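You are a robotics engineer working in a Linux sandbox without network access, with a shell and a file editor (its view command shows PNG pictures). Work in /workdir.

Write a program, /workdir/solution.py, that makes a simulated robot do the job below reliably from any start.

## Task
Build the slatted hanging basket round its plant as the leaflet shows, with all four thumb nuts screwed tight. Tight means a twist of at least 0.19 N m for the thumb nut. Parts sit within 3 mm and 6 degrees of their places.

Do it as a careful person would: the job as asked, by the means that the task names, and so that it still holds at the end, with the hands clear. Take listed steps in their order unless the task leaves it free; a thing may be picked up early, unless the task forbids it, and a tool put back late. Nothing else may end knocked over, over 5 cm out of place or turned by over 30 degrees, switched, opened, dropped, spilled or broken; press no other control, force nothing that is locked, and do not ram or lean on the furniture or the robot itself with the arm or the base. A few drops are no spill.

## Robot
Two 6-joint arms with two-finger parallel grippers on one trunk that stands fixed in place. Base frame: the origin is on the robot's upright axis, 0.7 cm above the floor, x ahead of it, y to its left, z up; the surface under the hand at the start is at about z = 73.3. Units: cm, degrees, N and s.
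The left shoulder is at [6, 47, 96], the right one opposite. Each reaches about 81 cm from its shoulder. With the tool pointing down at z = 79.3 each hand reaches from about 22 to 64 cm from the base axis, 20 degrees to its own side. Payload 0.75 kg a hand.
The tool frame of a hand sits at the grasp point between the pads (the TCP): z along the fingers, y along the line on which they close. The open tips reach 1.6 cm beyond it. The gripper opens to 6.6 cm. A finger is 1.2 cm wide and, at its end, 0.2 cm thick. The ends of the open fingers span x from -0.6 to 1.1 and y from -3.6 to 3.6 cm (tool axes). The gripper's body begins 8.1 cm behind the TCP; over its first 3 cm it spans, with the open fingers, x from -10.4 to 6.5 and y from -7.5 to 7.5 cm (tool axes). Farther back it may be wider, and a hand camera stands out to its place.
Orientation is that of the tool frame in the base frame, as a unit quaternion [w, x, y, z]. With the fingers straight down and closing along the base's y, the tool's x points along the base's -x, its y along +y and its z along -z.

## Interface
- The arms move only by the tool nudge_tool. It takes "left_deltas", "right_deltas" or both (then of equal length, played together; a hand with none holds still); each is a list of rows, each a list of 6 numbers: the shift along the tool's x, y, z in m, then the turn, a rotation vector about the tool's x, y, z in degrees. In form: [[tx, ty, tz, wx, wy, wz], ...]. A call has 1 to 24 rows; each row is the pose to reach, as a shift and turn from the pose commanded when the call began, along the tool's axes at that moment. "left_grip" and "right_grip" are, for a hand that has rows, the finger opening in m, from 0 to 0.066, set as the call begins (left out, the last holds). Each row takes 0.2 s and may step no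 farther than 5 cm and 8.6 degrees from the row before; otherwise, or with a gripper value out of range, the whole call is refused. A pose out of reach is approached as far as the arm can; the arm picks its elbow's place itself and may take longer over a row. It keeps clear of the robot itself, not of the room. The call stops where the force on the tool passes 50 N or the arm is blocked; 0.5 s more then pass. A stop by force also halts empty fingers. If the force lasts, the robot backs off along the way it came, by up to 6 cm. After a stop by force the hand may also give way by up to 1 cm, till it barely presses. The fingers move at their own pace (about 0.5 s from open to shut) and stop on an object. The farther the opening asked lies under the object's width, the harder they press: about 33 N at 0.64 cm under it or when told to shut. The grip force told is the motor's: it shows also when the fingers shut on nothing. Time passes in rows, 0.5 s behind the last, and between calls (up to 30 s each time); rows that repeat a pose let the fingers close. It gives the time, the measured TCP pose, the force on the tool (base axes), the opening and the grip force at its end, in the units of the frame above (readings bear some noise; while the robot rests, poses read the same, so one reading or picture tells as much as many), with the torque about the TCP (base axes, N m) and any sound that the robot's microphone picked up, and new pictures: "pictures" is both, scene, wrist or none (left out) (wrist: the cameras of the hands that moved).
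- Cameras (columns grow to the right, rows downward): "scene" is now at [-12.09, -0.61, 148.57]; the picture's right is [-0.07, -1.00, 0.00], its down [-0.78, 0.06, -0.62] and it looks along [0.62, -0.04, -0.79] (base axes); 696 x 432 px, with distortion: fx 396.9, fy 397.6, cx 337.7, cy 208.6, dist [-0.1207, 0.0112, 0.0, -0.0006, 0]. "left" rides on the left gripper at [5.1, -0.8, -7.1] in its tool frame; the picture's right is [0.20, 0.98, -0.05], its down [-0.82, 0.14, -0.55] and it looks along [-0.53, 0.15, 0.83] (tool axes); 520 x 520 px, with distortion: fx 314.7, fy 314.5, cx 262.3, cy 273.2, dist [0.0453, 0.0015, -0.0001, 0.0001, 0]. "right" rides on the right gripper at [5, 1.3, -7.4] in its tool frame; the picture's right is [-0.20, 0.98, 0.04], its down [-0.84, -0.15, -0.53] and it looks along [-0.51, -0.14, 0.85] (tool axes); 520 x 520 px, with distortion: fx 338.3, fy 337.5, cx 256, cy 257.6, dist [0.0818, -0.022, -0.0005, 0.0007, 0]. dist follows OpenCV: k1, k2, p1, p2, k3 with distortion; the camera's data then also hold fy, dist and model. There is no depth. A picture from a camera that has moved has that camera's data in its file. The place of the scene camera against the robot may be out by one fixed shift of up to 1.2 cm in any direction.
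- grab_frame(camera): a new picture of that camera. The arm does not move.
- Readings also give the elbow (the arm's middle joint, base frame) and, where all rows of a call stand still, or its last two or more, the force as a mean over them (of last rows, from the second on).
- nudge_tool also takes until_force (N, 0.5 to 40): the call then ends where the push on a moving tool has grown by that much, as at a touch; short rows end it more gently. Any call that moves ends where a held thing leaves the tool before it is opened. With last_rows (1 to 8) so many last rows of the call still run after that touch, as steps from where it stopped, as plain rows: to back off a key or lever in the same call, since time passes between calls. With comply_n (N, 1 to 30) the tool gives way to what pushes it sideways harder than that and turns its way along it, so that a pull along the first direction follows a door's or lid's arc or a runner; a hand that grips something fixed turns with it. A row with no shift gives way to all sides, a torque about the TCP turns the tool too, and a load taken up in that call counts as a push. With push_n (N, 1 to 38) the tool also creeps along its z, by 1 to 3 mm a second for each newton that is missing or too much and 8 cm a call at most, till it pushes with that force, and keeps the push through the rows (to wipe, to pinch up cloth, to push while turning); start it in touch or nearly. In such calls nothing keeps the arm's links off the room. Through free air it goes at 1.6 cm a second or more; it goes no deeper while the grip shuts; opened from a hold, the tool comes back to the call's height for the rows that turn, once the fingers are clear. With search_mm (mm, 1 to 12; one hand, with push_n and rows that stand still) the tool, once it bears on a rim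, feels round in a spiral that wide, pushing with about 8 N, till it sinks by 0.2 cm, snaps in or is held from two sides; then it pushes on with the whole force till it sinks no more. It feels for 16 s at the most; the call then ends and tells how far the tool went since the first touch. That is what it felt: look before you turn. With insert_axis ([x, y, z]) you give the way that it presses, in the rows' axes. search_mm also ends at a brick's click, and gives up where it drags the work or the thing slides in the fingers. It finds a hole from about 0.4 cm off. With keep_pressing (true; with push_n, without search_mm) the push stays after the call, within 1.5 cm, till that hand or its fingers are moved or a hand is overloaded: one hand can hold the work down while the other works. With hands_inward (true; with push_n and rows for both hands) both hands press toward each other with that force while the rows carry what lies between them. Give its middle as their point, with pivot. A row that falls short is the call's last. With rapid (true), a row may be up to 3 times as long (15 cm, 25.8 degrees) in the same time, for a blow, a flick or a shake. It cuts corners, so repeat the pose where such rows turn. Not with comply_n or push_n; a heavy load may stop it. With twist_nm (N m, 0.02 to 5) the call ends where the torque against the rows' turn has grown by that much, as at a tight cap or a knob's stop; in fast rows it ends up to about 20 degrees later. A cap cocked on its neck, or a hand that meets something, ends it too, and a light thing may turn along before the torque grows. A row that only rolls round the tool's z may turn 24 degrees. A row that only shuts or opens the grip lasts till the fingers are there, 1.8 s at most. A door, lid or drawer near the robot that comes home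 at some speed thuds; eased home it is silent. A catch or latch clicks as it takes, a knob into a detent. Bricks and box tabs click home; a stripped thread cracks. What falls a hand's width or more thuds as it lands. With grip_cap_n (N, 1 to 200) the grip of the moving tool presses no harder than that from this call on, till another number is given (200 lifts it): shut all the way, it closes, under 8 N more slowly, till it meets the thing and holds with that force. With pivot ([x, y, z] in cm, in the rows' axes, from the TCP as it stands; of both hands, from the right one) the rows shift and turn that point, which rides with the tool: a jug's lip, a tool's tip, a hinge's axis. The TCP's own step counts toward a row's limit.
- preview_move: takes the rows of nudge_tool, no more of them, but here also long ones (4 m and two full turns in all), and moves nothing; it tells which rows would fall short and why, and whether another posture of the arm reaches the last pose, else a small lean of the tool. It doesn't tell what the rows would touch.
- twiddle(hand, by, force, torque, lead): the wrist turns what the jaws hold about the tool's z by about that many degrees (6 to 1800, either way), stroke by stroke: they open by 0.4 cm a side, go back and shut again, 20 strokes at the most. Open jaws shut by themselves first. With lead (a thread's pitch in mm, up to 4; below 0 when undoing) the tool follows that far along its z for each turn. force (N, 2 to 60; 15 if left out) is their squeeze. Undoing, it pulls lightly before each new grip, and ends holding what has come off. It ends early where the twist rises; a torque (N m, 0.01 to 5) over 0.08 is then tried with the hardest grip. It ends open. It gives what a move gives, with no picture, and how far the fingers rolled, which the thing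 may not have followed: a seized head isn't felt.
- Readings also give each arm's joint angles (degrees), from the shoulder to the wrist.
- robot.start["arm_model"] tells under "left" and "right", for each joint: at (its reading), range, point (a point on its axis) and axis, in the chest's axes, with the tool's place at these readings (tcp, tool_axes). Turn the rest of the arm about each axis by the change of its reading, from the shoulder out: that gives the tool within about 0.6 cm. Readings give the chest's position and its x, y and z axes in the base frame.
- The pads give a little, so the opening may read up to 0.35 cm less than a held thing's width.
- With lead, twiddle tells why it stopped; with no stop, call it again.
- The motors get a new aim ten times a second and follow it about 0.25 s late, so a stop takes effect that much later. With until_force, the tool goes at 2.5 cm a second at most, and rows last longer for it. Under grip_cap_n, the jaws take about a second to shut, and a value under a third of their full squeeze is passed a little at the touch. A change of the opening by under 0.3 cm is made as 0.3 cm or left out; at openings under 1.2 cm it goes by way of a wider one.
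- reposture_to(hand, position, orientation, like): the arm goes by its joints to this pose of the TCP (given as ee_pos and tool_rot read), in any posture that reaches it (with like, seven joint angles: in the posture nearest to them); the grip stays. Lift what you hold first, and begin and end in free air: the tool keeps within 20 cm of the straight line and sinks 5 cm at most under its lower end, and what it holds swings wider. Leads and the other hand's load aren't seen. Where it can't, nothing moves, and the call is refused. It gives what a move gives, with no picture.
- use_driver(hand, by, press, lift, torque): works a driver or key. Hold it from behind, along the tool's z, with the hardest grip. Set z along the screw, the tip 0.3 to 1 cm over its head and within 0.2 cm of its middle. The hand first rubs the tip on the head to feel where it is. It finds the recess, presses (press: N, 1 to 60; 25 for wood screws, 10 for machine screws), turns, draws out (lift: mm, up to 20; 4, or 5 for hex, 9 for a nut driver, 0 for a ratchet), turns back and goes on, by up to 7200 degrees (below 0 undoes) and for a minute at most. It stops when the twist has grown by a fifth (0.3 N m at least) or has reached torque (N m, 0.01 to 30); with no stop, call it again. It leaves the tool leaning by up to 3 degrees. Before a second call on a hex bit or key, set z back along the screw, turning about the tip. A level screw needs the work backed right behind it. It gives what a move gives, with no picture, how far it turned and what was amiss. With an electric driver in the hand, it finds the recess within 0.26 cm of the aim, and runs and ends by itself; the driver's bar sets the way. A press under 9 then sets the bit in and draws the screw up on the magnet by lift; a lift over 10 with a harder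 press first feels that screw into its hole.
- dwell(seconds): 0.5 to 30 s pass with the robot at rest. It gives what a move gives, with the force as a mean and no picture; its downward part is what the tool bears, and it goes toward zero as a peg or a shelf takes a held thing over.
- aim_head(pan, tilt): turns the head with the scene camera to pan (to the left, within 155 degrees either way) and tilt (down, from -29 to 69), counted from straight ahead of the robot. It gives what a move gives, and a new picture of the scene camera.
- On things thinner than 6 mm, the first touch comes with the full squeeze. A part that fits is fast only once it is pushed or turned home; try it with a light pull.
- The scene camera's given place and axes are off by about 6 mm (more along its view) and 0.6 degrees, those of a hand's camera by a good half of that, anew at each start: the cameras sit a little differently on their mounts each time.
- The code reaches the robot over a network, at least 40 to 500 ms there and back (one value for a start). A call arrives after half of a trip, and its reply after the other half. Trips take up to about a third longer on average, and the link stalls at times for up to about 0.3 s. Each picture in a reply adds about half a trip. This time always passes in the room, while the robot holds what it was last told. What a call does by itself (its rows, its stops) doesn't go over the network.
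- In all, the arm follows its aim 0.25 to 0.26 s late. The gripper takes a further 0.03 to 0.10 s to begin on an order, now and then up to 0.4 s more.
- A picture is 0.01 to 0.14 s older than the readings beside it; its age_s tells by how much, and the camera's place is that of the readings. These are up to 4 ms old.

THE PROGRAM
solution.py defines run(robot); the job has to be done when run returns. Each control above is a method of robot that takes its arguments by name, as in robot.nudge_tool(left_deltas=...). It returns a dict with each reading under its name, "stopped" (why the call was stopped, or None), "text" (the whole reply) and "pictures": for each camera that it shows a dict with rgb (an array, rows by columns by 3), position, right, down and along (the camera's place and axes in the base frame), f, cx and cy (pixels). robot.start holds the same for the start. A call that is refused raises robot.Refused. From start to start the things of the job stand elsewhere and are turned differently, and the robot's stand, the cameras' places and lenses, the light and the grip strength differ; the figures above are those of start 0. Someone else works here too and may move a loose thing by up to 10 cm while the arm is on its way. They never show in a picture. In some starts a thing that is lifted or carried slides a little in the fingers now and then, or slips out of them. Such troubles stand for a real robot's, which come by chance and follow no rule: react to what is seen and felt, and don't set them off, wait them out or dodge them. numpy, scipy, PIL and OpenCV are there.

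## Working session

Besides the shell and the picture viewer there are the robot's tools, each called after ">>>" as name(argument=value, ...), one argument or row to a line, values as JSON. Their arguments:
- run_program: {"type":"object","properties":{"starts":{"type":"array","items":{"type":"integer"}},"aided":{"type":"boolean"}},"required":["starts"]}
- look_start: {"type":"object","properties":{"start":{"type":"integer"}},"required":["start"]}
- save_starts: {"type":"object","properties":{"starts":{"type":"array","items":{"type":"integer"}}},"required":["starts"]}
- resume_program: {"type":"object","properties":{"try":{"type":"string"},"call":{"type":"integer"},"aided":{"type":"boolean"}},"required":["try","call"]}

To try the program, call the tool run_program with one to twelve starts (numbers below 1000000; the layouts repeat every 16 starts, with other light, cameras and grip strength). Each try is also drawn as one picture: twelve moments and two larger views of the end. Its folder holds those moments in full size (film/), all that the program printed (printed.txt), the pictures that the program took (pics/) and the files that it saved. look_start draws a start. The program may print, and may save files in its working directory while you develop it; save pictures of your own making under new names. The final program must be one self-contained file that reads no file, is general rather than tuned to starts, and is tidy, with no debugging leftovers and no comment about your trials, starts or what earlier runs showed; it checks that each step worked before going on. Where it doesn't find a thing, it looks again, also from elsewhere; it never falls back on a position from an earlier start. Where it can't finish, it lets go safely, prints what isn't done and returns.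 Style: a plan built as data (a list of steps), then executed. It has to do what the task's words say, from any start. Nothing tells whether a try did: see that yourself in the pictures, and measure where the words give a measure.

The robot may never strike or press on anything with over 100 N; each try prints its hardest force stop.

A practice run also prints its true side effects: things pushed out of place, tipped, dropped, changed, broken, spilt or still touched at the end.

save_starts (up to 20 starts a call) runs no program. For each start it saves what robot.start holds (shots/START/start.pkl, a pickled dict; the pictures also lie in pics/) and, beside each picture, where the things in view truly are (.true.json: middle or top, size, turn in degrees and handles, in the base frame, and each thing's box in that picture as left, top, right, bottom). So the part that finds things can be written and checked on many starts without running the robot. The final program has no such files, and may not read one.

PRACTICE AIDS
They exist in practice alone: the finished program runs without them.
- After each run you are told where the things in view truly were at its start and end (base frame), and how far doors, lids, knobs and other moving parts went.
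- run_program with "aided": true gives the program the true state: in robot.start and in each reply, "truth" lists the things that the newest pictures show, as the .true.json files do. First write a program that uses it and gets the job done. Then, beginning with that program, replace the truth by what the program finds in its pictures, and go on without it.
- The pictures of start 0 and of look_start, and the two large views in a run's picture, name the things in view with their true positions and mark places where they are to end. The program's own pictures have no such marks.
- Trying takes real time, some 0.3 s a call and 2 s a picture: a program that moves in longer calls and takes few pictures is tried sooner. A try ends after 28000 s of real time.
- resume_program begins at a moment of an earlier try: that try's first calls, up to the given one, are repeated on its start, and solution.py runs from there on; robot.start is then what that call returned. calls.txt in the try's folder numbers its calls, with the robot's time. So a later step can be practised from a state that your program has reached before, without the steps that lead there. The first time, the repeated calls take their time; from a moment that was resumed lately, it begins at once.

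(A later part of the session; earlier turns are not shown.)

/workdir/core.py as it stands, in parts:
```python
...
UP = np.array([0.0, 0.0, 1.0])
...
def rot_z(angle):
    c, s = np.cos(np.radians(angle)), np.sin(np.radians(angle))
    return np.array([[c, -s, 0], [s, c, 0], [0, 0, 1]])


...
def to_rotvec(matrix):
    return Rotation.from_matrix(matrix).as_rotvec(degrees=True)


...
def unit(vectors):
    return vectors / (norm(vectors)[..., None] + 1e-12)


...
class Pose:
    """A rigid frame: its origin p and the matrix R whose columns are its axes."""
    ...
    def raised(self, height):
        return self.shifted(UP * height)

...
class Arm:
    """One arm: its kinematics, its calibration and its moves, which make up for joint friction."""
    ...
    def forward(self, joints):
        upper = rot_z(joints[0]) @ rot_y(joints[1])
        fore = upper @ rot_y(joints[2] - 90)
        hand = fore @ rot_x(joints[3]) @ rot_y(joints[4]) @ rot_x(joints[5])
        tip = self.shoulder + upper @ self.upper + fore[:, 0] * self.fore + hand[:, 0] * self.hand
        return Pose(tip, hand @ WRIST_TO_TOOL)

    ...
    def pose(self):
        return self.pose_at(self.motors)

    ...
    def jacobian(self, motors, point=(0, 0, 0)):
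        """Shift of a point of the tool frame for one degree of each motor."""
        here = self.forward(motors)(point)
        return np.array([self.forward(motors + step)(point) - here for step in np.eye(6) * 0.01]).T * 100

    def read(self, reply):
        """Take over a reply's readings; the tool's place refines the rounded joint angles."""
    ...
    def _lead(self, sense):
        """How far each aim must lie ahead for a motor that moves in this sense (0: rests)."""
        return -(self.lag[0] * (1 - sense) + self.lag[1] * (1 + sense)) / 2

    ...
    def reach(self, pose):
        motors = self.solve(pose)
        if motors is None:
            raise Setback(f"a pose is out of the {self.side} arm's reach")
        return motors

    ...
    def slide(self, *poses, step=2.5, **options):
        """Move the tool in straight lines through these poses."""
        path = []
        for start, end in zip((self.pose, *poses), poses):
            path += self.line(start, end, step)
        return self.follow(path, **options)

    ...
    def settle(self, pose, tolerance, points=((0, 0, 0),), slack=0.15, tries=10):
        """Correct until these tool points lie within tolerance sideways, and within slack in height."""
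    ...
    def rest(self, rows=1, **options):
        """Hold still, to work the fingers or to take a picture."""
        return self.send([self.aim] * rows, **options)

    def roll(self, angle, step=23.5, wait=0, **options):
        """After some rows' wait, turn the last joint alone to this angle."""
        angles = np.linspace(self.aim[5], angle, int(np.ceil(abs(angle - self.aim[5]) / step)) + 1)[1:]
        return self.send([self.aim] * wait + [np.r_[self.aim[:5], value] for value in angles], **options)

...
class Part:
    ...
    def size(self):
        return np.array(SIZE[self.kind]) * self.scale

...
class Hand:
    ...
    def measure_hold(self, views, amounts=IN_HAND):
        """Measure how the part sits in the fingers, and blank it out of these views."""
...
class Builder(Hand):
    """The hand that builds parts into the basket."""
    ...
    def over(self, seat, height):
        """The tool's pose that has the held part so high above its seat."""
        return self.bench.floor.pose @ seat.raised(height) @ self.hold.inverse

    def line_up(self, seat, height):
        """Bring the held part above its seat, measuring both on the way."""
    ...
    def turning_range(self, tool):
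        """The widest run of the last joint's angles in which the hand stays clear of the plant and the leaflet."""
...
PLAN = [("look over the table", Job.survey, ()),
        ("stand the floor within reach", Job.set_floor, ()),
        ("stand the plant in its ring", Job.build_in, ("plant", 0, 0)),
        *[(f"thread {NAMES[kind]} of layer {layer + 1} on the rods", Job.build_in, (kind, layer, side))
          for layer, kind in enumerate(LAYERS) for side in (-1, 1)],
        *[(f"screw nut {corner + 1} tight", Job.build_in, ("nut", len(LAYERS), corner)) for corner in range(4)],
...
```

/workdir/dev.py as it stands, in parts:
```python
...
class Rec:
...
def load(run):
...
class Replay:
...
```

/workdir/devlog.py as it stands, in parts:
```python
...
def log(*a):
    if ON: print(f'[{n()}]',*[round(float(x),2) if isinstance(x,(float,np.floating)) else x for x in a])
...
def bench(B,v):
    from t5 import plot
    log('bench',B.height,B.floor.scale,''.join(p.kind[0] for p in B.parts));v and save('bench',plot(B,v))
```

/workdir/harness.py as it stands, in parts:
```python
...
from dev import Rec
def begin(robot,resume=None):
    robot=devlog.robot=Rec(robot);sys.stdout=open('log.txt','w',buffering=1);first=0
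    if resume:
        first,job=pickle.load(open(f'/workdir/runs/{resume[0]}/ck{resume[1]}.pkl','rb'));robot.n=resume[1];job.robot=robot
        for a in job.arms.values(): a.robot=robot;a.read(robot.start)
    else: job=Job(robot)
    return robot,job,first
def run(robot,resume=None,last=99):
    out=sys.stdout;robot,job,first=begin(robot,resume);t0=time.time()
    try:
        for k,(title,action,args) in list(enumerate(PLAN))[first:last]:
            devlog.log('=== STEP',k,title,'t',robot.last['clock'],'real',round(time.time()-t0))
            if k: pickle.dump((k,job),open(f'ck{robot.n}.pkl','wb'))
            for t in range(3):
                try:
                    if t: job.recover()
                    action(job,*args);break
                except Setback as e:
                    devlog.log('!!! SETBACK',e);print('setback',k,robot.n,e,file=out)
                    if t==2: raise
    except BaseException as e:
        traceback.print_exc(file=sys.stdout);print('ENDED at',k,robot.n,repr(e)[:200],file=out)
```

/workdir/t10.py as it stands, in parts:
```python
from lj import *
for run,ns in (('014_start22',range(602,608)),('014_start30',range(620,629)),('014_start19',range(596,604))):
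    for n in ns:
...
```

```bash
cd /workdir && cat >> harness.py <<'E'
def upto(robot,run,call):
    """job state after replaying the recorded calls of a run up to this call"""
    import glob,dev
    cks=sorted(int(f.split('/ck')[-1][:-4]) for f in glob.glob(f'/workdir/runs/{run}/ck*.pkl'));ck=max(c for c in cks if c<=call)
    k,job=pickle.load(open(f'/workdir/runs/{run}/ck{ck}.pkl','rb'))
    rp=dev.Replay('/workdir/runs/'+run,call);rp.n=ck;job.robot=rp;devlog.robot=None;devlog.ON=False
    for a in job.arms.values(): a.robot=rp
    try: PLAN[k][1](job,*PLAN[k][2])
    except dev.End as e: print(e)
    devlog.ON=True;robot=devlog.robot=Rec(robot);sys.stdout=open('log.txt','w',buffering=1);robot.n=call;job.robot=robot
    for a in job.arms.values(): a.robot=robot
    return robot,job
E
cat > xn.py <<'E'
import harness,core,devlog as dev
from core import *
def tz(arm): return float(arm.torque@arm.forward(arm.motors).R[:,2])
def st(arm,tag=''):
    T=dev.robot.last.get('truth') or []
    s=[(t['centre'],t['yaw'],t['tilt']) for t in T if 'floor' in t['name']]
    dev.log(tag,'j6',arm.motors[5],'lag',arm.motors[5]-arm.aim[5],'T',str(round(tz(arm),3)),'F',arm.force,'z',arm.pose.p[2],'gap',arm.gap,*s,*[dev.robot.last[k] for k in dev.robot.last if 'sound' in k or 'heard' in k])
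def run(robot):
    robot,job=harness.upto(robot,'014_start22',605)
    arm=job.busy
    for a in np.linspace(-160,160,11)[1:]:
        arm.roll(a,wait=3,grip=0,look=True);st(arm)
    for a in np.linspace(160,-160,6)[1:]:
        arm.roll(a,wait=2,grip=2.32+.9,look=True);st(arm)
E
cat > solution.py <<'E'
import sys; sys.path.insert(0,'/workdir')
import harness,xn
def run(robot): xn.run(robot)
E
python - <<'E'
import dev,numpy as np
L=dev.load('/workdir/runs/014_start22')
for n in (603,606,607): print(L[n][2]['text'][:1300],'\n')
E
```

```text
clock: 1211.7
left_ee_pos: [29.41, 59.3, 104.63]
left_tool_rot: [-0.059, -0.223, 0.973, -0.019]
left_force: [3.6, 1.8, 0.3]
left_ft_torque: [0.01, -0.2, 0.04]
left_finger_gap: 1.48
left_gripper_force: 0.0
left_joint angles: [-28.0, -13.1, 0.0, 107.2, 0.3, 93.1, -2.2]
left_elbow: [5.1, 46.5, 126.61]
right_ee_pos: [42.94, -10.07, 87.7]
right_tool_rot: [0.009, 0.836, 0.549, -0.004]
right_force: [-0.7, -0.6, 0.6]
right_ft_torque: [-0.32, -0.08, 0.03]
right_finger_gap: 2.34
right_gripper_force: 32.7
right_joint angles: [45.3, 39.1, 0.0, 66.1, -0.9, 75.5, 159.0]
right_elbow: [22.53, -30.29, 115.49]
right joints allow a turn about the tool's z of: [10.0, -330.0]
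chest position: [0.01, 0.0, 96.01]
chest axes: [[1.0, 0.0, 0.0], [0.0, 1.0, 0.0], [0.0, 0.0, 1.0]]
head pan, tilt: [-7.6, 56.1] 

clock: 1221.3
left_ee_pos: [29.4, 59.3, 104.63]
left_tool_rot: [-0.059, -0.223, 0.973, -0.019]
left_force: [3.3, 2.2, 0.3]
left_ft_torque: [0.04, -0.13, 0.01]
left_finger_gap: 1.48
left_gripper_force: 0.0
left_joint angles: [-28.0, -13.1, 0.0, 107.2, 0.3, 93.1, -2.2]
left_elbow: [5.1, 46.5, 126.61]
right_ee_pos: [42.97, -10.19, 87.73]
right_tool_rot: [0.012, 0.838, 0.546, -0.007]
right_force: [0.4, 0.8, 0.0]
right_ft_torque: [-0.44, -0.14, -0.02]
right_finger_gap: 2.26
right_gripper_force: 32.8
right_joint angles: [45.3, 39.2, 0.0, 65.9, -1.2, 76.0, 159.4]
right_elbow: [22.59, -30.32, 115.49]
right joints allow a turn about the tool's z of: [10.0, -330.0]
chest position: [0.02, 0.0, 96.01]
chest axes: [[1.0, 0.0, -0.0001], [0.0, 1.0, 0.0], [0.0001, 0.0, 1.0]]
head pan, tilt: [-7.6, 56.1] 

clock: 1225.3
left_ee_pos: [29.4, 59.3, 104.63]
left_tool_rot: [-0.059, -0.223, 0.973, -0.019]
left_force: [4.1, 1.1, 1.2]
left_ft_torque: [0.04, -0.16, 0.01]
left_finger_gap: 1.48
left_gripper_force: 0.0
left_joint angles: [-28.0, -13.1, 0.0, 107.2, 0.3, 93.1, -2.2]
left_elbow: [5.1, 46.5, 126.61]
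right_ee_pos: [43.0, -10.1, 87.67]
right_tool_rot: [0.011, 0.976, 0.217, -0.001]
right_force: [3.8, 3.7, 0.2]
right_ft_torque: [-0.08, 0.07, 0.03]
right_finger_gap: 3.28
right_gripper_force: 0.1
right_joint angles: [45.3, 39.2, 0.0, 66.0, -1.0, 75.6, -159.6]
right_elbow: [22.59, -30.32, 115.49]
right joints allow a turn about the tool's z of: [330.0, -10.0]
chest position: [0.01, 0.0, 96.01]
chest axes: [[1.0, 0.0, 0.0], [0.0, 1.0, 0.0], [0.0, 0.0, 1.0]]
head pan, tilt: [-7.6, 56.1] 
```

>>> resume_program(
  try="014_start22",
  call=605,
  aided=true,
)

```text
start 22: the program ran to its end; ended at 1246 s after 15 calls; force stops 0; side effects: the hand isn't clear of sb slat; sb nut was turned back after it was tightened; picture: runs/016_start22/film.png
truly, at the start (base frame, cm): slatted basket floor middle [40.8, -17.4, 79.8], turned -61.0 degrees; potted calibrachoa middle [54.8, -24.5, 81.1], turned 48.0 degrees; brown slat middle [36.8, -3.2, 73.9], turned -158.0 degrees; brown slat middle [41.1, -58.3, 73.9], turned 178.0 degrees; brown slat middle [52.7, -13.0, 73.9], turned -87.0 degrees; brown slat middle [35.2, 16.3, 73.9], turned -20.0 degrees; white slat middle [29.1, 1.7, 73.9], turned -2.0 degrees; white slat middle [60.4, -47.0, 73.9], turned -155.0 degrees; white slat middle [25.1, -57.3, 73.9], turned -95.0 degrees; white slat middle [26.9, -16.5, 73.9], turned -88.0 degrees; brown slat middle [29.5, -33.0, 73.9], turned 29.0 degrees; brown slat middle [30.5, -45.1, 73.9], turned -3.0 degrees; brown slat middle [38.7, 7.5, 73.9], turned 168.0 degrees; brown slat middle [50.8, 20.7, 73.9], turned 33.0 degrees; hanger strap middle [57.8, 3.8, 75.4], turned -88.0 degrees; hanger strap middle [53.4, -37.4, 75.4], turned 136.0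 degrees
truly, at the end (base frame, cm): slatted basket floor middle [38.2, -4.0, 79.7], turned 173.0 degrees; potted calibrachoa middle [38.2, -4.0, 83.7], turned -169.0 degrees; brown slat middle [38.8, 1.6, 76.3], turned -6.0 degrees; brown slat middle [37.6, -9.6, 82.5], turned -7.0 degrees; brown slat middle [37.5, -9.7, 76.5], turned 173.0 degrees; brown slat middle [32.6, -3.3, 83.9], turned 83.0 degrees; white slat middle [43.8, -4.6, 80.9], turned -97.0 degrees; white slat middle [37.5, -9.7, 79.5], turned 174.0 degrees; white slat middle [38.8, 1.6, 79.3], turned 173.0 degrees; white slat middle [32.6, -3.3, 80.9], turned 83.0 degrees; brown slat middle [43.8, -4.7, 77.9], turned -97.0 degrees; brown slat middle [32.6, -3.4, 77.9], turned 83.0 degrees; brown slat middle [38.9, 1.7, 82.3], turned 174.0 degrees; brown slat middle [43.8, -4.6, 83.9], turned -97.0 degrees; hanger strap middle [43.8, -4.6, 86.9], turned -97.0 degrees; hanger strap middle [32.6, -3.2, 86.9], turned -97.0 degrees
end
```

```bash
cd /workdir && cut -c1-200 runs/016_start22/log.txt
```

```text
[606]  j6 -128.7 lag -0.7 T -0.017 F [-1.7 -1.   0.3] z 87.55 gap 2.26 ([40.7, -17.6, 79.8], -61.0, 0)
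[607]  j6 -96.6 lag -0.6 T -0.047 F [-2.6 -1.9 -0.1] z 87.57 gap 2.26 ([40.7, -17.6, 79.9], -61.0, 1)
[608]  j6 -64.5 lag -0.5 T -0.035 F [-3.5 -2.7  0. ] z 87.57 gap 2.26 ([39.9, -17.3, 79.9], -67.0, 1)
[609]  j6 -32.9 lag -0.9 T 0.019 F [ 1.1 -0.1  0.5] z 87.55 gap 2.26 ([39.9, -17.3, 79.9], -67.0, 1)
[610]  j6 -0.8 lag -0.8 T -0.037 F [-3.9 -3.7  0.4] z 87.56 gap 2.26 ([39.9, -17.3, 79.9], -67.0, 1)
[611]  j6 31.3 lag -0.7 T -0.008 F [-2.6 -3.7 -0.3] z 87.56 gap 2.26 ([39.8, -17.3, 79.9], -69.0, 1)
[612]  j6 63.3 lag -0.7 T -0.034 F [-1.4 -2.6  0.1] z 87.56 gap 2.26 ([39.1, -16.9, 79.9], -75.0, 1)
[613]  j6 95.4 lag -0.6 T 0.009 F [-1.5 -1.4  0.3] z 87.56 gap 2.26 ([35.8, -13.4, 79.9], -110.0, 1)
[614]  j6 127.3 lag -0.7 T 0.03 F [-3.5 -2.4  0.1] z 87.56 gap 2.26 ([35.2, -8.4, 79.9], -147.0, 1)
[615]  j6 159.5 lag -0.5 T 0.037 F [-3.1 -2.8  0.8] z 87.55 gap 2.26 ([38.0, -3.8, 79.9], 173.0, 1)
[616]  j6 96.0 lag 0.0 T 0.04 F [2.4 3.2 0.2] z 87.5 gap 3.28 ([38.2, -4.0, 79.7], 173.0, 1)
[617]  j6 32.8 lag 0.8 T -0.008 F [ 1.6  1.7 -1.3] z 87.5 gap 3.28 ([38.2, -4.0, 79.7], 173.0, 1)
[618]  j6 -31.3 lag 0.7 T -0.001 F [ 2.3  3.1 -0.7] z 87.5 gap 3.28 ([38.2, -4.0, 79.7], 173.0, 1)
[619]  j6 -95.3 lag 0.7 T 0.011 F [ 0.1 -0.4 -1.7] z 87.5 gap 3.28 ([38.2, -4.0, 79.7], 173.0, 1)
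[620]  j6 -159.5 lag 0.5 T -0.031 F [1.5 1.2 0.1] z 87.5 gap 3.28 ([38.2, -4.0, 79.7], 173.0, 1)
```

```bash
cd /workdir && cat > ks.py <<'E'
import sys,dev,pickle,core,devlog,glob
from core import *
devlog.ON=False
for run,cks in (('014_start19',(535,570,606)),('014_start30',(466,506))):
  D=[]
  old=Arm.send
  def send(s,*a,**k):
    v=old(s,*a,**k)
    P=s.forward(s.motors);J=np.array([np.r_[(s.forward(s.motors+d).p-P.p)/100,np.radians(to_rotvec(s.forward(s.motors+d).R@P.R.T))] for d in np.eye(6)*.01])/np.radians(.01)
    D.append(np.r_[s.aim-s.motors,J@np.r_[s.force,s.torque]]);return v
  Arm.send=send
  for ck in cks:
    k,job=pickle.load(open(f'runs/{run}/ck{ck}.pkl','rb'));rp=dev.Replay('runs/'+run);rp.n=ck;job.robot=rp;devlog.robot=None
    for a in job.arms.values(): a.robot=rp
    try: PLAN[k][1](job,*PLAN[k][2])
    except BaseException as e: print(repr(e)[:80])
  Arm.send=old
  D=np.array(D);print(run,len(D),job.busy.lag)
  for j in range(6):
    c=np.polyfit(D[:,j],D[:,6+j],1);print(j,np.round(c,3).tolist(),'res',round(np.std(D[:,6+j]-np.polyval(c,D[:,j])),3),'range',D[:,j].min().round(2),D[:,j].max().round(2))
E
python ks.py
```

```text
Traceback (most recent call last):
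  File "/workdir/ks.py", line 13, in <module>
    k,job=pickle.load(open(f'runs/{run}/ck{ck}.pkl','rb'));rp=dev.Replay('runs/'+run);rp.n=ck;job.robot=rp;devlog.robot=None
                                                              ^^^^^^^^^^
AttributeError: module 'devlog' has no attribute 'Replay'
```

```bash
cd /workdir && sed -i 's/^devlog.ON=False/devlog.ON=False;import dev/' ks.py && python ks.py
```

```text
AttributeError("'NoneType' object has no attribute 'last'")
AttributeError("'NoneType' object has no attribute 'last'")
014_start19 103 [[ 0.22  2.48  0.69  0.06  0.17  0.15]
 [-0.2   0.21  0.02 -0.07 -0.28 -0.11]]
0 [-0.555, -0.052] res 0.25 range -0.54 0.31
1 [-0.54, -0.491] res 0.611 range -3.43 0.12
2 [-1.428, -0.48] res 0.737 range -1.2 0.24
3 [-0.08, 0.015] res 0.107 range -0.49 0.36
4 [-0.285, 0.12] res 0.481 range -0.51 0.66
5 [-0.044, -0.003] res 0.036 range -0.8 1.4
AttributeError("'NoneType' object has no attribute 'last'")
014_start30 86 [[ 0.18  2.06  0.68  0.04  0.62 -0.04]
 [-0.43 -0.08 -0.17 -0.22  0.17 -0.43]]
0 [0.053, -0.001] res 0.282 range -0.34 0.49
1 [-0.608, -0.489] res 0.819 range -3.57 0.36
2 [-0.91, -0.158] res 0.835 range -1.62 1.41
3 [-0.019, -0.008] res 0.106 range -0.28 0.77
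4 [-0.158, -0.014] res 0.499 range -1.43 0.44
5 [-0.016, -0.008] res 0.024 range -1.1 0.9
```

```bash
cd /workdir && cat > xn.py <<'E'
import harness,core,devlog as dev
from core import *
def tau(s):
    P=s.forward(s.motors);J=np.array([np.r_[(s.forward(s.motors+d).p-P.p)/100,np.radians(to_rotvec(s.forward(s.motors+d).R@P.R.T))] for d in np.eye(6)*.01])/np.radians(.01)
    return J@np.r_[s.force,s.torque]
def st(arm,tag=''):
    T=dev.robot.last.get('truth') or []
    s=[(t['centre'],t['yaw'],t['tilt']) for t in T if 'floor' in t['name']]
    dev.log(tag,'j6',round(arm.motors[5]),'dq',arm.aim-arm.motors,'tau',tau(arm),'F',arm.force,'p',arm.pose.p-P0[0],arm.gap,*s,*[dev.robot.last[k] for k in dev.robot.last if 'sound' in k or 'heard' in k])
K=np.array([1.4,1.4,1.4,.4,.4,.2]);P0=[0]
def off(arm,F): return arm.jacobian(arm.motors+arm.offsets).T@F*.573/K
def screw_on(self, seat, drop):
    arm, nut, floor = self.arm, self.part, self.bench.floor
    self.measure_hold([nut.view])
    first, last = self.turning_range(self.over(seat, 0))
    seat = seat @ Pose(R=rot_z(arm.reach(self.over(seat, 0))[5] - first))
    self.line_up(seat, drop + 2.2);P0[0]=self.over(seat,0).p
    inward=unit((floor.pose.p-P0[0])*[1,1,0]);dev.log('inward',inward,drop)
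    arm.slide(self.over(seat, drop + 0.45), step=0.6, hold=1)
    arm.settle(self.over(seat, drop + 0.35), 0.04, [self.hold.p])
    arm.slide(self.over(seat, drop - 0.3), step=0.3, hold=1, learn=False,look=True);st(arm,'pressed')
    arm.roll(last,look=True);st(arm,'first')
    for stroke in range(9):
        base=arm.motors+arm._lead(np.zeros(6));base[5]=arm.aim[5]
        arm.send([base]*2)
        arm.roll(first, wait=2, grip=nut.size[1] + 0.9, look=True);st(arm,'back')
        base=arm.aim.copy();arm.rest(3,grip=0)
        for dn,iw in ([(10,0),(20,0),(20,3),(20,6)] if stroke==0 else [])+[(15,4)]:
            arm.send([base+off(arm,-UP*dn+inward*iw)]*2,look=stroke==0);stroke or st(arm,f'{dn},{iw}')
        for a in np.linspace(first,last,2 if stroke<4 else 17)[1:]:
            arm.roll(a,look=a==last)
            if a==last or abs(tau(arm)[5])>.07: st(arm)
            if abs(tau(arm)[5])>.45:
                arm.rest(3,look=True);st(arm,'rest');arm.rest(3,grip=3.5);st(arm);arm.slide(arm.pose.raised(6),look=True);st(arm);return
Builder.screw_on=screw_on
def run(robot): harness.run(robot,('014_start22',582),18)
E
```

```text
(no output)
```

>>> resume_program(
  try="014_start22",
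  call=582,
  aided=true,
)

```text
start 22: the program ran to its end; ended at 1231 s after 29 calls; force stops 3, the hardest at 56 N; side effects: sb nut is still touched; picture: runs/017_start22/film.png
truly, at the start (base frame, cm): slatted basket floor middle [40.8, -17.4, 79.8], turned -61.0 degrees; potted calibrachoa middle [54.8, -24.5, 81.1], turned 48.0 degrees; brown slat middle [36.8, -3.2, 73.9], turned -158.0 degrees; brown slat middle [41.1, -58.3, 73.9], turned 178.0 degrees; brown slat middle [52.7, -13.0, 73.9], turned -87.0 degrees; brown slat middle [35.2, 16.3, 73.9], turned -20.0 degrees; white slat middle [29.1, 1.7, 73.9], turned -2.0 degrees; white slat middle [60.4, -47.0, 73.9], turned -155.0 degrees; white slat middle [25.1, -57.3, 73.9], turned -95.0 degrees; white slat middle [26.9, -16.5, 73.9], turned -88.0 degrees; brown slat middle [29.5, -33.0, 73.9], turned 29.0 degrees; brown slat middle [30.5, -45.1, 73.9], turned -3.0 degrees; brown slat middle [38.7, 7.5, 73.9], turned 168.0 degrees; brown slat middle [50.8, 20.7, 73.9], turned 33.0 degrees; hanger strap middle [57.8, 3.8, 75.4], turned -88.0 degrees; hanger strap middle [53.4, -37.4, 75.4], turned 136.0 degrees
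truly, at the end (base frame, cm): slatted basket floor middle [52.9, -27.9, 79.7], turned 123.0 degrees; potted calibrachoa middle [53.6, -24.9, 83.7], turned 138.0 degrees; brown slat middle [57.6, -24.7, 76.5], turned -57.0 degrees; brown slat middle [48.2, -31.0, 82.5], turned -57.0 degrees; brown slat middle [48.0, -30.9, 76.5], turned 123.0 degrees; brown slat middle [49.8, -23.1, 84.1], turned 33.0 degrees; white slat middle [55.9, -32.6, 80.8], turned -147.0 degrees; white slat middle [48.1, -31.0, 79.5], turned 123.0 degrees; white slat middle [57.6, -24.8, 79.5], turned 123.0 degrees; white slat middle [49.8, -23.1, 81.1], turned 33.0 degrees; brown slat middle [55.9, -32.6, 77.8], turned -147.0 degrees; brown slat middle [49.7, -23.1, 78.1], turned 33.0 degrees; brown slat middle [57.7, -24.8, 82.5], turned 123.0 degrees; brown slat middle [56.0, -32.6, 83.8], turned -147.0 degrees; hanger strap middle [56.0, -32.6, 86.9], turned -147.0 degrees; hanger strap middle [49.8, -23.1, 87.1], turned -147.0 degrees
setback 17 604 the right arm was stopped: stopped in row 2 (right hand): the force on the tool passed its limit at 52 N (the readings are from after the stop); the commanded pose is now the measured one
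setback 17 608 the right arm was stopped: stopped in row 14 (right hand): the force on the tool passed its limit at 56 N (the readings are from after the stop); the commanded pose is now the measured one
setback 17 611 the right arm was stopped: stopped in row 9 (right hand): the force on the tool passed its limit at 50 N (the readings are from after the stop); the commanded pose is now the measured one
ENDED at 17 611 Setback('the right arm was stopped: stopped in row 9 (right hand): the force on the tool passed its limit at 50 N (the readings are from after the stop); the commanded pose is now the measured one')
```

```bash
cd /workdir && tail -n +10 runs/017_start22/log.txt | cut -c1-230 | sed 's/  */ /g'
```

```text
[596] inward [-0.27 -0.96 -0. ] 1.13
[598] pressed j6 -160 dq [ 0.46 -0.29 0.34 -0.28 -0.5 0.65] tau [ 0.01 -3.72 -2.13 -0.11 0.12 0.03] F [0.6 0.7 7.5] p [0.03 0.03 0.88] 2.3 ([40.8, -17.6, 79.8], -60.0, 0)
[599] first j6 159 dq [ 0.17 -0.25 0.02 -0.08 -0.1 1.3 ] tau [-0.43 -2.31 -1.5 -0.25 -0.1 -0.02] F [1.5 0.3 4.5] p [-0.12 0.16 0.76] 2.3 ([40.8, -17.5, 79.8], -60.0, 0)
[601] back j6 -159 dq [ 0.13 -1.23 -0.07 0.03 -0.24 -0.8 ] tau [ 0.29 -0.3 -0.98 0.13 -0.64 0.03] F [2.2 3.1 0.2] p [-0.15 0.24 0.85] 3.2 ([40.8, -17.5, 79.8], -60.0, 0)
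[603] 10,0 j6 -160 dq [0.23 2.67 1.63 0.15 0.32 0.1 ] tau [ -0.77 -14.82 -9.1 -0.31 -0.95 -0. ] F [ 3.5 1.4 27.2] p [-0.05 0.16 0.77] 2.26 ([40.8, -17.5, 79.8], -60.0, 0)
[604] !!! SETBACK the right arm was stopped: stopped in row 2 (right hand): the force on the tool passed its limit at 52 N (the readings are from after the stop); the commanded pose is now the measured one
[608] !!! SETBACK the right arm was stopped: stopped in row 14 (right hand): the force on the tool passed its limit at 56 N (the readings are from after the stop); the commanded pose is now the measured one
[611] !!! SETBACK the right arm was stopped: stopped in row 9 (right hand): the force on the tool passed its limit at 50 N (the readings are from after the stop); the commanded pose is now the measured one
Traceback (most recent call last):
 File "/workdir/harness.py", line 20, in run
 if t: job.recover()
 ~~~~~~~~~~~^^
 File "/workdir/core.py", line 1653, in recover
 self.hands[self.busy].give_up()
 ~~~~~~~~~~~~~~~~~~~~~~~~~~~~~^^
 File "/workdir/core.py", line 1426, in give_up
 self.put_down(next(spot for spot in self.planner.free_spots(self.part, [arm])
 ~~~~~~~~~~~~~^^^^^^^^^^^^^^^^^^^^^^^^^^^^^^^^^^^^^^^^^^^^^^^^^^^^^^^^^^^^^^^^
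 File "/workdir/core.py", line 1433, in put_down
 self.travel(tool.raised(2.2))
 ~~~~~~~~~~~^^^^^^^^^^^^^^^^^^
 File "/workdir/core.py", line 1317, in travel
 return self.arm.follow(self.planner.room(self.part).route(self.arm, goal, opening, load), hold=2, **options)
 ~~~~~~~~~~~~~~~^^^^^^^^^^^^^^^^^^^^^^^^^^^^^^^^^^^^^^^^^^^^^^^^^^^^^^^^^^^^^^^^^^^^^^^^^^^^^^^^^^^^^^
 File "/workdir/core.py", line 353, in follow
 view = self.send(aims + aims[-1:] * hold, **options)
 File "/workdir/core.py", line 326, in send
 raise Setback(f"the {self.side} arm was stopped: {reply['stopped']}")
core.Setback: the right arm was stopped: stopped in row 9 (right hand): the force on the tool passed its limit at 50 N (the readings are from after the stop); the commanded pose is now the measured one
```

```bash
cd /workdir && sed -i 's/K=np.array(\[1.4,1.4,1.4,.4,.4,.2\])/K=np.array([3.5,3.7,3.9,1,1,.5])/; s/    arm.roll(last,look=True);st(arm,.first.)/&;self.part=None/' xn.py && sed -i 's/for t in range(3):/for t in range(TRIES_):/; s/if t==2: raise/if t==TRIES_-1: raise/; s/^def begin/TRIES_=3\ndef begin/' harness.py && echo "harness.TRIES_=1" >> xn.py
```

```text
(no output)
```

>>> resume_program(
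  try="014_start22",
  call=582,
  aided=true,
)

```text
start 22: the program ran to its end; ended at 1259 s after 42 calls; force stops 0; side effects: none; picture: runs/018_start22/film.png
truly, at the start (base frame, cm): slatted basket floor middle [40.8, -17.4, 79.8], turned -61.0 degrees; potted calibrachoa middle [54.8, -24.5, 81.1], turned 48.0 degrees; brown slat middle [36.8, -3.2, 73.9], turned -158.0 degrees; brown slat middle [41.1, -58.3, 73.9], turned 178.0 degrees; brown slat middle [52.7, -13.0, 73.9], turned -87.0 degrees; brown slat middle [35.2, 16.3, 73.9], turned -20.0 degrees; white slat middle [29.1, 1.7, 73.9], turned -2.0 degrees; white slat middle [60.4, -47.0, 73.9], turned -155.0 degrees; white slat middle [25.1, -57.3, 73.9], turned -95.0 degrees; white slat middle [26.9, -16.5, 73.9], turned -88.0 degrees; brown slat middle [29.5, -33.0, 73.9], turned 29.0 degrees; brown slat middle [30.5, -45.1, 73.9], turned -3.0 degrees; brown slat middle [38.7, 7.5, 73.9], turned 168.0 degrees; brown slat middle [50.8, 20.7, 73.9], turned 33.0 degrees; hanger strap middle [57.8, 3.8, 75.4], turned -88.0 degrees; hanger strap middle [53.4, -37.4, 75.4], turned 136.0 degrees
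truly, at the end (base frame, cm): slatted basket floor middle [34.6, -7.0, 79.7], turned -171.0 degrees; potted calibrachoa middle [34.5, -7.0, 83.7], turned -152.0 degrees; brown slat middle [33.7, -1.5, 76.3], turned 9.0 degrees; brown slat middle [35.5, -12.5, 82.6], turned 8.0 degrees; brown slat middle [35.4, -12.7, 76.5], turned -171.0 degrees; brown slat middle [29.0, -7.8, 83.9], turned 99.0 degrees; white slat middle [40.1, -6.1, 81.0], turned -81.0 degrees; white slat middle [35.5, -12.6, 79.6], turned -171.0 degrees; white slat middle [33.7, -1.5, 79.3], turned -171.0 degrees; white slat middle [29.0, -7.8, 80.9], turned 99.0 degrees; brown slat middle [40.2, -6.2, 77.9], turned -81.0 degrees; brown slat middle [29.0, -8.0, 77.9], turned 99.0 degrees; brown slat middle [33.7, -1.4, 82.3], turned -171.0 degrees; brown slat middle [40.1, -6.1, 84.0], turned -81.0 degrees; hanger strap middle [40.1, -6.1, 87.0], turned -81.0 degrees; hanger strap middle [28.9, -7.7, 86.9], turned -81.0 degrees
```

```bash
cd /workdir && tail -n +10 runs/018_start22/log.txt | grep '^\[' | cut -c1-230 | sed 's/  */ /g'
```

```text
[594] inward [-0.27 -0.96 -0. ] 1.13
[596] pressed j6 -160 dq [ 0.25 -0.19 -0.13 -0.07 -0.19 0.41] tau [-0.26 -0.41 0.02 0.23 0.19 -0.04] F [-0.4 -1.2 0.9] p [-0.11 -0.04 0.89] 2.34 ([40.8, -17.7, 79.8], -60.0, 0)
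[597] first j6 160 dq [ 0.16 -0.38 -0.05 -0.07 -0.2 0.4 ] tau [-0.73 -5.68 -3.48 0.01 -0.02 -0.02] F [ 2.7 0.7 11.3] p [-0.16 0.02 0.76] 2.34 ([40.5, -17.6, 79.8], -61.0, 0)
[599] back j6 -160 dq [ 0.21 -1.38 -0.33 -0.01 -0.2 -0.4 ] tau [ 0.04 0.86 1.2 -0. 0.56 0. ] F [-2.4 -2.3 -1.3] p [-0.26 -0.08 0.66] 3.24 ([40.5, -17.6, 79.8], -61.0, 0)
[601] 10,0 j6 -160 dq [ 0.22 0.06 0.31 -0.01 -0.12 0. ] tau [ 0.09 -6.56 -5.06 0.04 -1.09 0.01] F [ 4.6 4.9 11.9] p [-0.26 -0.09 0.64] 2.3 ([40.5, -17.6, 79.8], -61.0, 0)
[602] 20,0 j6 -160 dq [ 0.22 1.61 0.82 -0.01 0.07 0. ] tau [ 0.17 -10.2 -7.11 -0. -1.2 -0.03] F [ 4.5 4.9 18.6] p [-0.27 -0.1 0.65] 2.3 ([40.5, -17.6, 79.8], -61.0, 0)
[603] 20,3 j6 -160 dq [-0.01 1.9 0.64 -0.29 0.81 0.1 ] tau [ 1.3 -9.58 -7.11 0.43 -1.84 -0.01] F [ 3.1 6.6 16.3] p [-0.33 -0.16 0.67] 2.3 ([40.4, -17.7, 79.8], -61.0, 0)
[604] 20,6 j6 -160 dq [-0.25 1.97 0.81 -0.49 0.92 0.1 ] tau [ 0.86 -9.7 -7.14 0.54 -1.83 0.01] F [ 3.5 5.9 16.5] p [-0.44 -0.27 0.67] 2.3 ([40.3, -17.8, 79.8], -61.0, 0)
[605] 15,4 j6 -160 dq [-0.1 1.14 0.44 -0.29 0.37 0.1 ] tau [ 0.52 -7.21 -4.45 0.47 -0.73 0.03] F [ 0. 1.5 12.6] p [-0.44 -0.28 0.67] 2.3 ([40.3, -17.8, 79.8], -61.0, 0)
[606] j6 159 dq [ 0.09 0.93 0.51 -0.3 -0.15 0.7 ] tau [-0.09 -6.91 -3.17 0.37 0.53 -0.04] F [-1.8 -2.1 13.6] p [-0.45 -0.52 0.52] 2.3 ([40.1, -18.0, 79.8], -62.0, 0)
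[608] back j6 -160 dq [ 0.22 -1.4 -0.42 -0.11 0.12 -0.4 ] tau [ 0.06 0.89 1.18 0.06 0.55 -0.02] F [-2.2 -2.1 -1.3] p [-0.52 -0.56 0.36] 3.2 ([40.1, -18.0, 79.8], -62.0, 0)
[611] j6 159 dq [ 0.13 0.77 0.53 -0.29 -0.15 1. ] tau [-0.04 -5.15 -2.66 0.35 0.24 -0.06] F [-0.2 -0.4 10.2] p [-0.7 -1.1 0.17] 2.34 ([39.8, -18.5, 79.8], -63.0, 0)
[613] back j6 -160 dq [ 0.2 -1.1 -0.21 -0.02 -0.17 -0.3 ] tau [ 0.07 0. 0.69 -0.03 0.59 -0.04] F [-2.1 -2. 0.5] p [-0.73 -1.11 0.38] 3.24 ([39.7, -18.5, 79.8], -63.0, 0)
[616] j6 159 dq [ 0.17 1.01 0.58 -0.37 -0.17 1. ] tau [ 0.42 -9.57 -6.21 0.4 -0.46 -0.08] F [ 3.1 4.1 18.5] p [-0.89 -1.61 0.09] 2.34 ([39.4, -18.9, 79.8], -64.0, 0)
[618] back j6 -160 dq [ 0.16 -1.39 -0.21 -0.03 -0.08 -0.5 ] tau [-0.11 -0.03 -0.34 -0.09 -0.29 -0.06] F [ 1.2 0.7 -0.2] p [-0.95 -1.61 0.04] 3.24 ([39.4, -19.0, 79.8], -64.0, 0)
[621] j6 157 dq [-0.4 0.93 0.2 -0.8 -0.08 2.8 ] tau [ 1.51 -8.33 -5.42 1.02 -0.35 -0.65] F [ 1.9 4.6 16.3] p [-1.64 -1.76 -0.21] 2.34 ([34.7, -7.0, 79.7], -170.0, 1)
[622] rest j6 158 dq [-0.4 0.93 0.19 -0.8 -0.09 2.5 ] tau [ 1. -9.29 -5.56 0.85 -0.04 -0.6 ] F [ 1.4 2.8 18.4] p [-1.64 -1.77 -0.21] 2.3 ([34.8, -7.0, 79.7], -170.0, 1)
[623] j6 160 dq [-0.12 0.9 0.2 -0.51 -0.07 0.5 ] tau [ 0.57 -5.88 -2.88 0.47 0.35 -0.01] F [-1.8 -0.1 11.7] p [-1.39 -2.01 -0.23] 3.55 ([34.6, -7.0, 79.7], -171.0, 1)
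[624] j6 160 dq [ 0.15 -2.26 -1.19 -0.09 0.38 0.01] tau [-0.47 0.97 0.54 -0.24 -0.13 -0.01] F [ 0.5 -0.9 -2.2] p [-1.6 -2.09 5.46] 3.51 ([34.6, -7.0, 79.7], -171.0, 1)
```

```bash
cd /workdir && python - <<'E'
s=open('xn.py').read()
i=s.index("    for stroke in range(9):");j=s.index("Builder.screw_on")
s=s[:i]+'''    hi=0
    for stroke in range(9):
        base=arm.motors+arm._lead(np.zeros(6));base[5]=arm.aim[5]
        arm.send([base]*2)
        arm.roll(first, wait=2, grip=nut.size[1] + 0.9)
        h=max(.15,.8-.14*stroke);arm.settle(arm.pose.raised(P0[0][2]+h-arm.pose.p[2]),.1,slack=.1,tries=4)
        base=arm.motors+arm._lead(np.zeros(6));arm.rest(3,grip=0)
        arm.send([base+off(arm,-UP*18)]*2);z=arm.pose.p[2];a=first;T=[]
        while a<last:
            a=min(last,a+(320 if stroke<4 else 8 if hi else 20))
            arm.roll(a,look=a==last or hi>0 and hi%2==0);T.append(-tau(arm)[5])
            if a==last or hi and hi%2==0: st(arm)
            if hi or T[-1]>.12: hi+=1
            if hi==14:
                base=arm.motors+arm._lead(np.zeros(6));base[5]=arm.aim[5];arm.send([base+off(arm,-UP*18+inward*3)]*2);st(arm,'inward')
            if hi>20:
                dev.log(np.array(T));arm.rest(3,look=True);st(arm,'rest');arm.rest(3,grip=3.5);st(arm);arm.slide(arm.pose.raised(6),look=True);st(arm);return
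        dev.log('sank',z-arm.pose.p[2],np.array(T))
'''+s[j:]
open('xn.py','w').write(s)
E
```

```text
(no output)
```

>>> resume_program(
  try="014_start22",
  call=582,
  aided=true,
)

```text
start 22: the program ran to its end; ended at 1318 s after 99 calls; force stops 0; side effects: none; picture: runs/019_start22/film.png
truly, at the start (base frame, cm): slatted basket floor middle [40.8, -17.4, 79.8], turned -61.0 degrees; potted calibrachoa middle [54.8, -24.5, 81.1], turned 48.0 degrees; brown slat middle [36.8, -3.2, 73.9], turned -158.0 degrees; brown slat middle [41.1, -58.3, 73.9], turned 178.0 degrees; brown slat middle [52.7, -13.0, 73.9], turned -87.0 degrees; brown slat middle [35.2, 16.3, 73.9], turned -20.0 degrees; white slat middle [29.1, 1.7, 73.9], turned -2.0 degrees; white slat middle [60.4, -47.0, 73.9], turned -155.0 degrees; white slat middle [25.1, -57.3, 73.9], turned -95.0 degrees; white slat middle [26.9, -16.5, 73.9], turned -88.0 degrees; brown slat middle [29.5, -33.0, 73.9], turned 29.0 degrees; brown slat middle [30.5, -45.1, 73.9], turned -3.0 degrees; brown slat middle [38.7, 7.5, 73.9], turned 168.0 degrees; brown slat middle [50.8, 20.7, 73.9], turned 33.0 degrees; hanger strap middle [57.8, 3.8, 75.4], turned -88.0 degrees; hanger strap middle [53.4, -37.4, 75.4], turned 136.0 degrees
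truly, at the end (base frame, cm): slatted basket floor middle [33.7, -7.4, 79.7], turned -159.0 degrees; potted calibrachoa middle [33.7, -7.4, 83.7], turned -141.0 degrees; brown slat middle [31.7, -2.2, 76.3], turned 21.0 degrees; brown slat middle [35.7, -12.6, 82.6], turned 20.0 degrees; brown slat middle [35.7, -12.8, 76.5], turned -159.0 degrees; brown slat middle [28.4, -9.4, 84.0], turned 111.0 degrees; white slat middle [38.9, -5.3, 81.0], turned -69.0 degrees; white slat middle [35.7, -12.7, 79.5], turned -159.0 degrees; white slat middle [31.7, -2.1, 79.4], turned -159.0 degrees; white slat middle [28.4, -9.3, 81.0], turned 111.0 degrees; brown slat middle [39.0, -5.4, 77.9], turned -69.0 degrees; brown slat middle [28.5, -9.4, 77.9], turned 111.0 degrees; brown slat middle [31.7, -2.0, 82.4], turned -159.0 degrees; brown slat middle [38.9, -5.3, 84.0], turned -69.0 degrees; hanger strap middle [39.0, -5.3, 87.0], turned -69.0 degrees; hanger strap middle [28.2, -9.2, 87.0], turned -69.0 degrees
```

```bash
cd /workdir && tail -n +10 runs/019_start22/log.txt | grep '^\[' | cut -c1-230 | sed 's/  */ /g'
```

```text
[593] inward [-0.27 -0.96 -0. ] 1.13
[600] pressed j6 -160 dq [-0.03 -0.38 0.05 -0.03 -0.34 0.18] tau [-0.42 -0.28 -0.25 -0.04 0.04 0.01] F [1.1 0. 0.8] p [-0.08 0.02 0.87] 2.34 ([40.8, -17.6, 79.8], -60.0, 0)
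[601] first j6 159 dq [ 0.02 -0.47 0.02 -0.01 0.03 0.7 ] tau [ 0.59 -0.42 -0.67 0.13 -0.3 -0. ] F [0.7 2.3 0.7] p [0.03 0.05 0.77] 2.34 ([40.8, -17.6, 79.8], -60.0, 0)
[606] j6 159 dq [0.15 1.12 1.08 0.1 0.05 0.9 ] tau [ 0.63 -10.25 -7.93 -0.08 -1.79 -0.06] F [ 6.3 7.9 18.4] p [-0.09 0.04 0.61] 2.3 ([40.8, -17.6, 79.8], -60.0, 0)
[606] sank 0.18 [0.06]
[614] j6 159 dq [0.16 1.43 0.59 0.12 0.09 1. ] tau [ 0.45 -7.83 -4.92 -0.2 -0.54 -0.05] F [ 1.1 2.2 14.5] p [-0.34 -0.16 0.53] 2.34 ([40.7, -17.7, 79.8], -59.0, 0)
[614] sank 0.17 [0.05]
[621] j6 159 dq [ 0.18 1.26 0.55 -0.06 0.38 0.9 ] tau [-0.53 -8.66 -6.68 -0.05 -1.33 -0.02] F [ 6.9 5.5 16. ] p [-0.49 -0.24 0.38] 2.34 ([40.5, -17.9, 79.8], -59.0, 0)
[621] sank 0.18 [0.02]
[626] j6 159 dq [0.22 1.22 0.64 0.02 0.27 0.9 ] tau [ 0.23 -8.12 -5.62 0.24 -0.77 0.01] F [ 3.4 4.1 15.3] p [-0.64 -0.44 0.15] 2.3 ([40.4, -18.0, 79.8], -59.0, 0)
[626] sank 0.16 [-0.01]
[651] j6 154 dq [0.27 1.23 0.28 0.06 0.21 1.5 ] tau [-0.12 -9.68 -6.55 -0.05 -0.71 -0.23] F [ 4.6 3.7 18.6] p [-0.81 -0.74 -0.06] 2.34 ([40.3, -18.3, 79.8], -59.0, 0)
[652] j6 158 dq [ 0.28 1.21 0.35 -0.04 0.1 1.5 ] tau [-0.22 -7.12 -4.33 -0.11 -0.33 -0.3 ] F [ 1.9 0.5 13.5] p [-0.83 -0.73 -0.04] 2.34 ([40.2, -18.3, 79.8], -59.0, 0)
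[652] sank 0.19 [0.04 0.02 0.09 0.07 0.02 0.05 0.02 0.02 0.02 0.05 0.05 0.02 0.02 0.07 0.16 0.22 0.23 0.3 ]
[661] j6 -154 dq [0.14 1.2 0.57 0.06 0.54 1.6 ] tau [ 0.04 -8.11 -5.27 0.03 -0.79 -0.3 ] F [ 2.4 1.7 14.8] p [-0.84 -0.73 0.06] 2.34 ([40.1, -18.4, 79.8], -59.0, 0)
[663] j6 -138 dq [0.13 1.19 0.56 0.06 0.44 1.8 ] tau [ 0.37 -7.88 -4.8 -0.11 -0.51 -0.32] F [ 1. 1.1 14.6] p [-0.87 -0.75 0.05] 2.3 ([39.9, -18.4, 79.8], -61.0, 0)
[665] j6 -121 dq [ 0.03 1.23 0.51 -0.04 -0.04 1. ] tau [ 0.31 -8. -4.15 0.11 0.15 -0.2 ] F [-1.1 -0.8 15.5] p [-1.09 -0.8 0.06] 2.3 ([37.7, -17.6, 79.8], -76.0, 0)
[667] j6 -106 dq [-0.08 1.24 0.46 -0.14 -0.18 1.9 ] tau [ 0.41 -10.07 -5.8 -0.07 0.02 -0.32] F [ 1. 1.3 19.9] p [-1.24 -0.76 0.05] 2.3 ([36.0, -16.3, 79.8], -91.0, 0)
[669] j6 -90 dq [-0.16 1.23 0.48 -0.23 -0.26 2.1 ] tau [ 0.67 -9.48 -5.36 -0.04 0.14 -0.36] F [ 0.4 1.3 18.9] p [-1.33 -0.7 0.05] 2.3 ([34.7, -14.7, 79.8], -105.0, 0)
[671] inward j6 -81 dq [-0.01 1.17 0.95 -0.22 0.42 1.2 ] tau [ 0.86 -10.14 -8.16 0.12 -2.08 -0.23] F [ 6.6 8.5 17.9] p [-1.38 -0.71 0.06] 2.3 ([34.2, -13.8, 79.8], -112.0, 0)
[672] j6 -74 dq [-0.1 1.26 0.72 -0.12 0.4 2. ] tau [ 1.43 -10.2 -6.9 0.16 -1.05 -0.42] F [ 2.2 5.1 18.9] p [-1.49 -0.75 0.03] 2.3 ([33.8, -13.0, 79.8], -118.0, 0)
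[674] j6 -58 dq [-0.21 1.29 0.66 -0.02 0.02 2. ] tau [ 0.79 -10.51 -6.95 -0.07 -0.74 -0.36] F [ 3.1 4.4 20.1] p [-1.64 -0.83 0.03] 2.3 ([33.3, -11.4, 79.8], -131.0, 0)
[676] j6 -42 dq [-0.24 1.28 0.65 -0.33 0.01 2.1 ] tau [ 1.77 -7.73 -4.31 0.33 0.08 -0.41] F [-1.6 2.2 15.3] p [-1.74 -0.74 0.01] 2.3 ([33.3, -9.4, 79.8], -145.0, 0)
[678] j6 -26 dq [-0.42 1.23 0.72 -0.32 -0.29 1.9 ] tau [ 1.98 -8.16 -4.11 0.61 0.5 -0.38] F [-3.1 1.4 16.6] p [-1.91 -0.69 0.01] 2.3 ([33.7, -7.5, 79.7], -159.0, 0)
[678] [0.3 0.4 0.32 0.34 0.2 0.22 0.32 0.41 0.36 0.37 0.42 0.4 0.36 0.43 0.41 0.4 0.38]
[679] rest j6 -25 dq [-0.44 1.23 0.72 -0.23 -0.29 1.1 ] tau [ 1.48 -8.5 -4.51 0.47 0.41 -0.21] F [-1.9 1.7 17.3] p [-1.9 -0.7 0.01] 2.3 ([33.7, -7.4, 79.7], -159.0, 0)
[680] j6 -24 dq [-0.12 -0.5 0.36 0.08 -0.29 0.1 ] tau [0.09 0.26 0.63 0.05 0.35 0.04] F [-1.7 -1.4 -0.2] p [-1.96 -1.32 -1.68] 3.47 ([33.7, -7.4, 79.7], -159.0, 1)
[681] j6 -24 dq [ 0.26 -2.78 -0.45 0.05 0.33 0.15] tau [ 0.15 1.39 0.67 0.08 -0.21 -0.04] F [ 0. 0.3 -3. ] p [-1.78 -1.21 4.2 ] 3.47 ([33.7, -7.4, 79.7], -159.0, 1)
```

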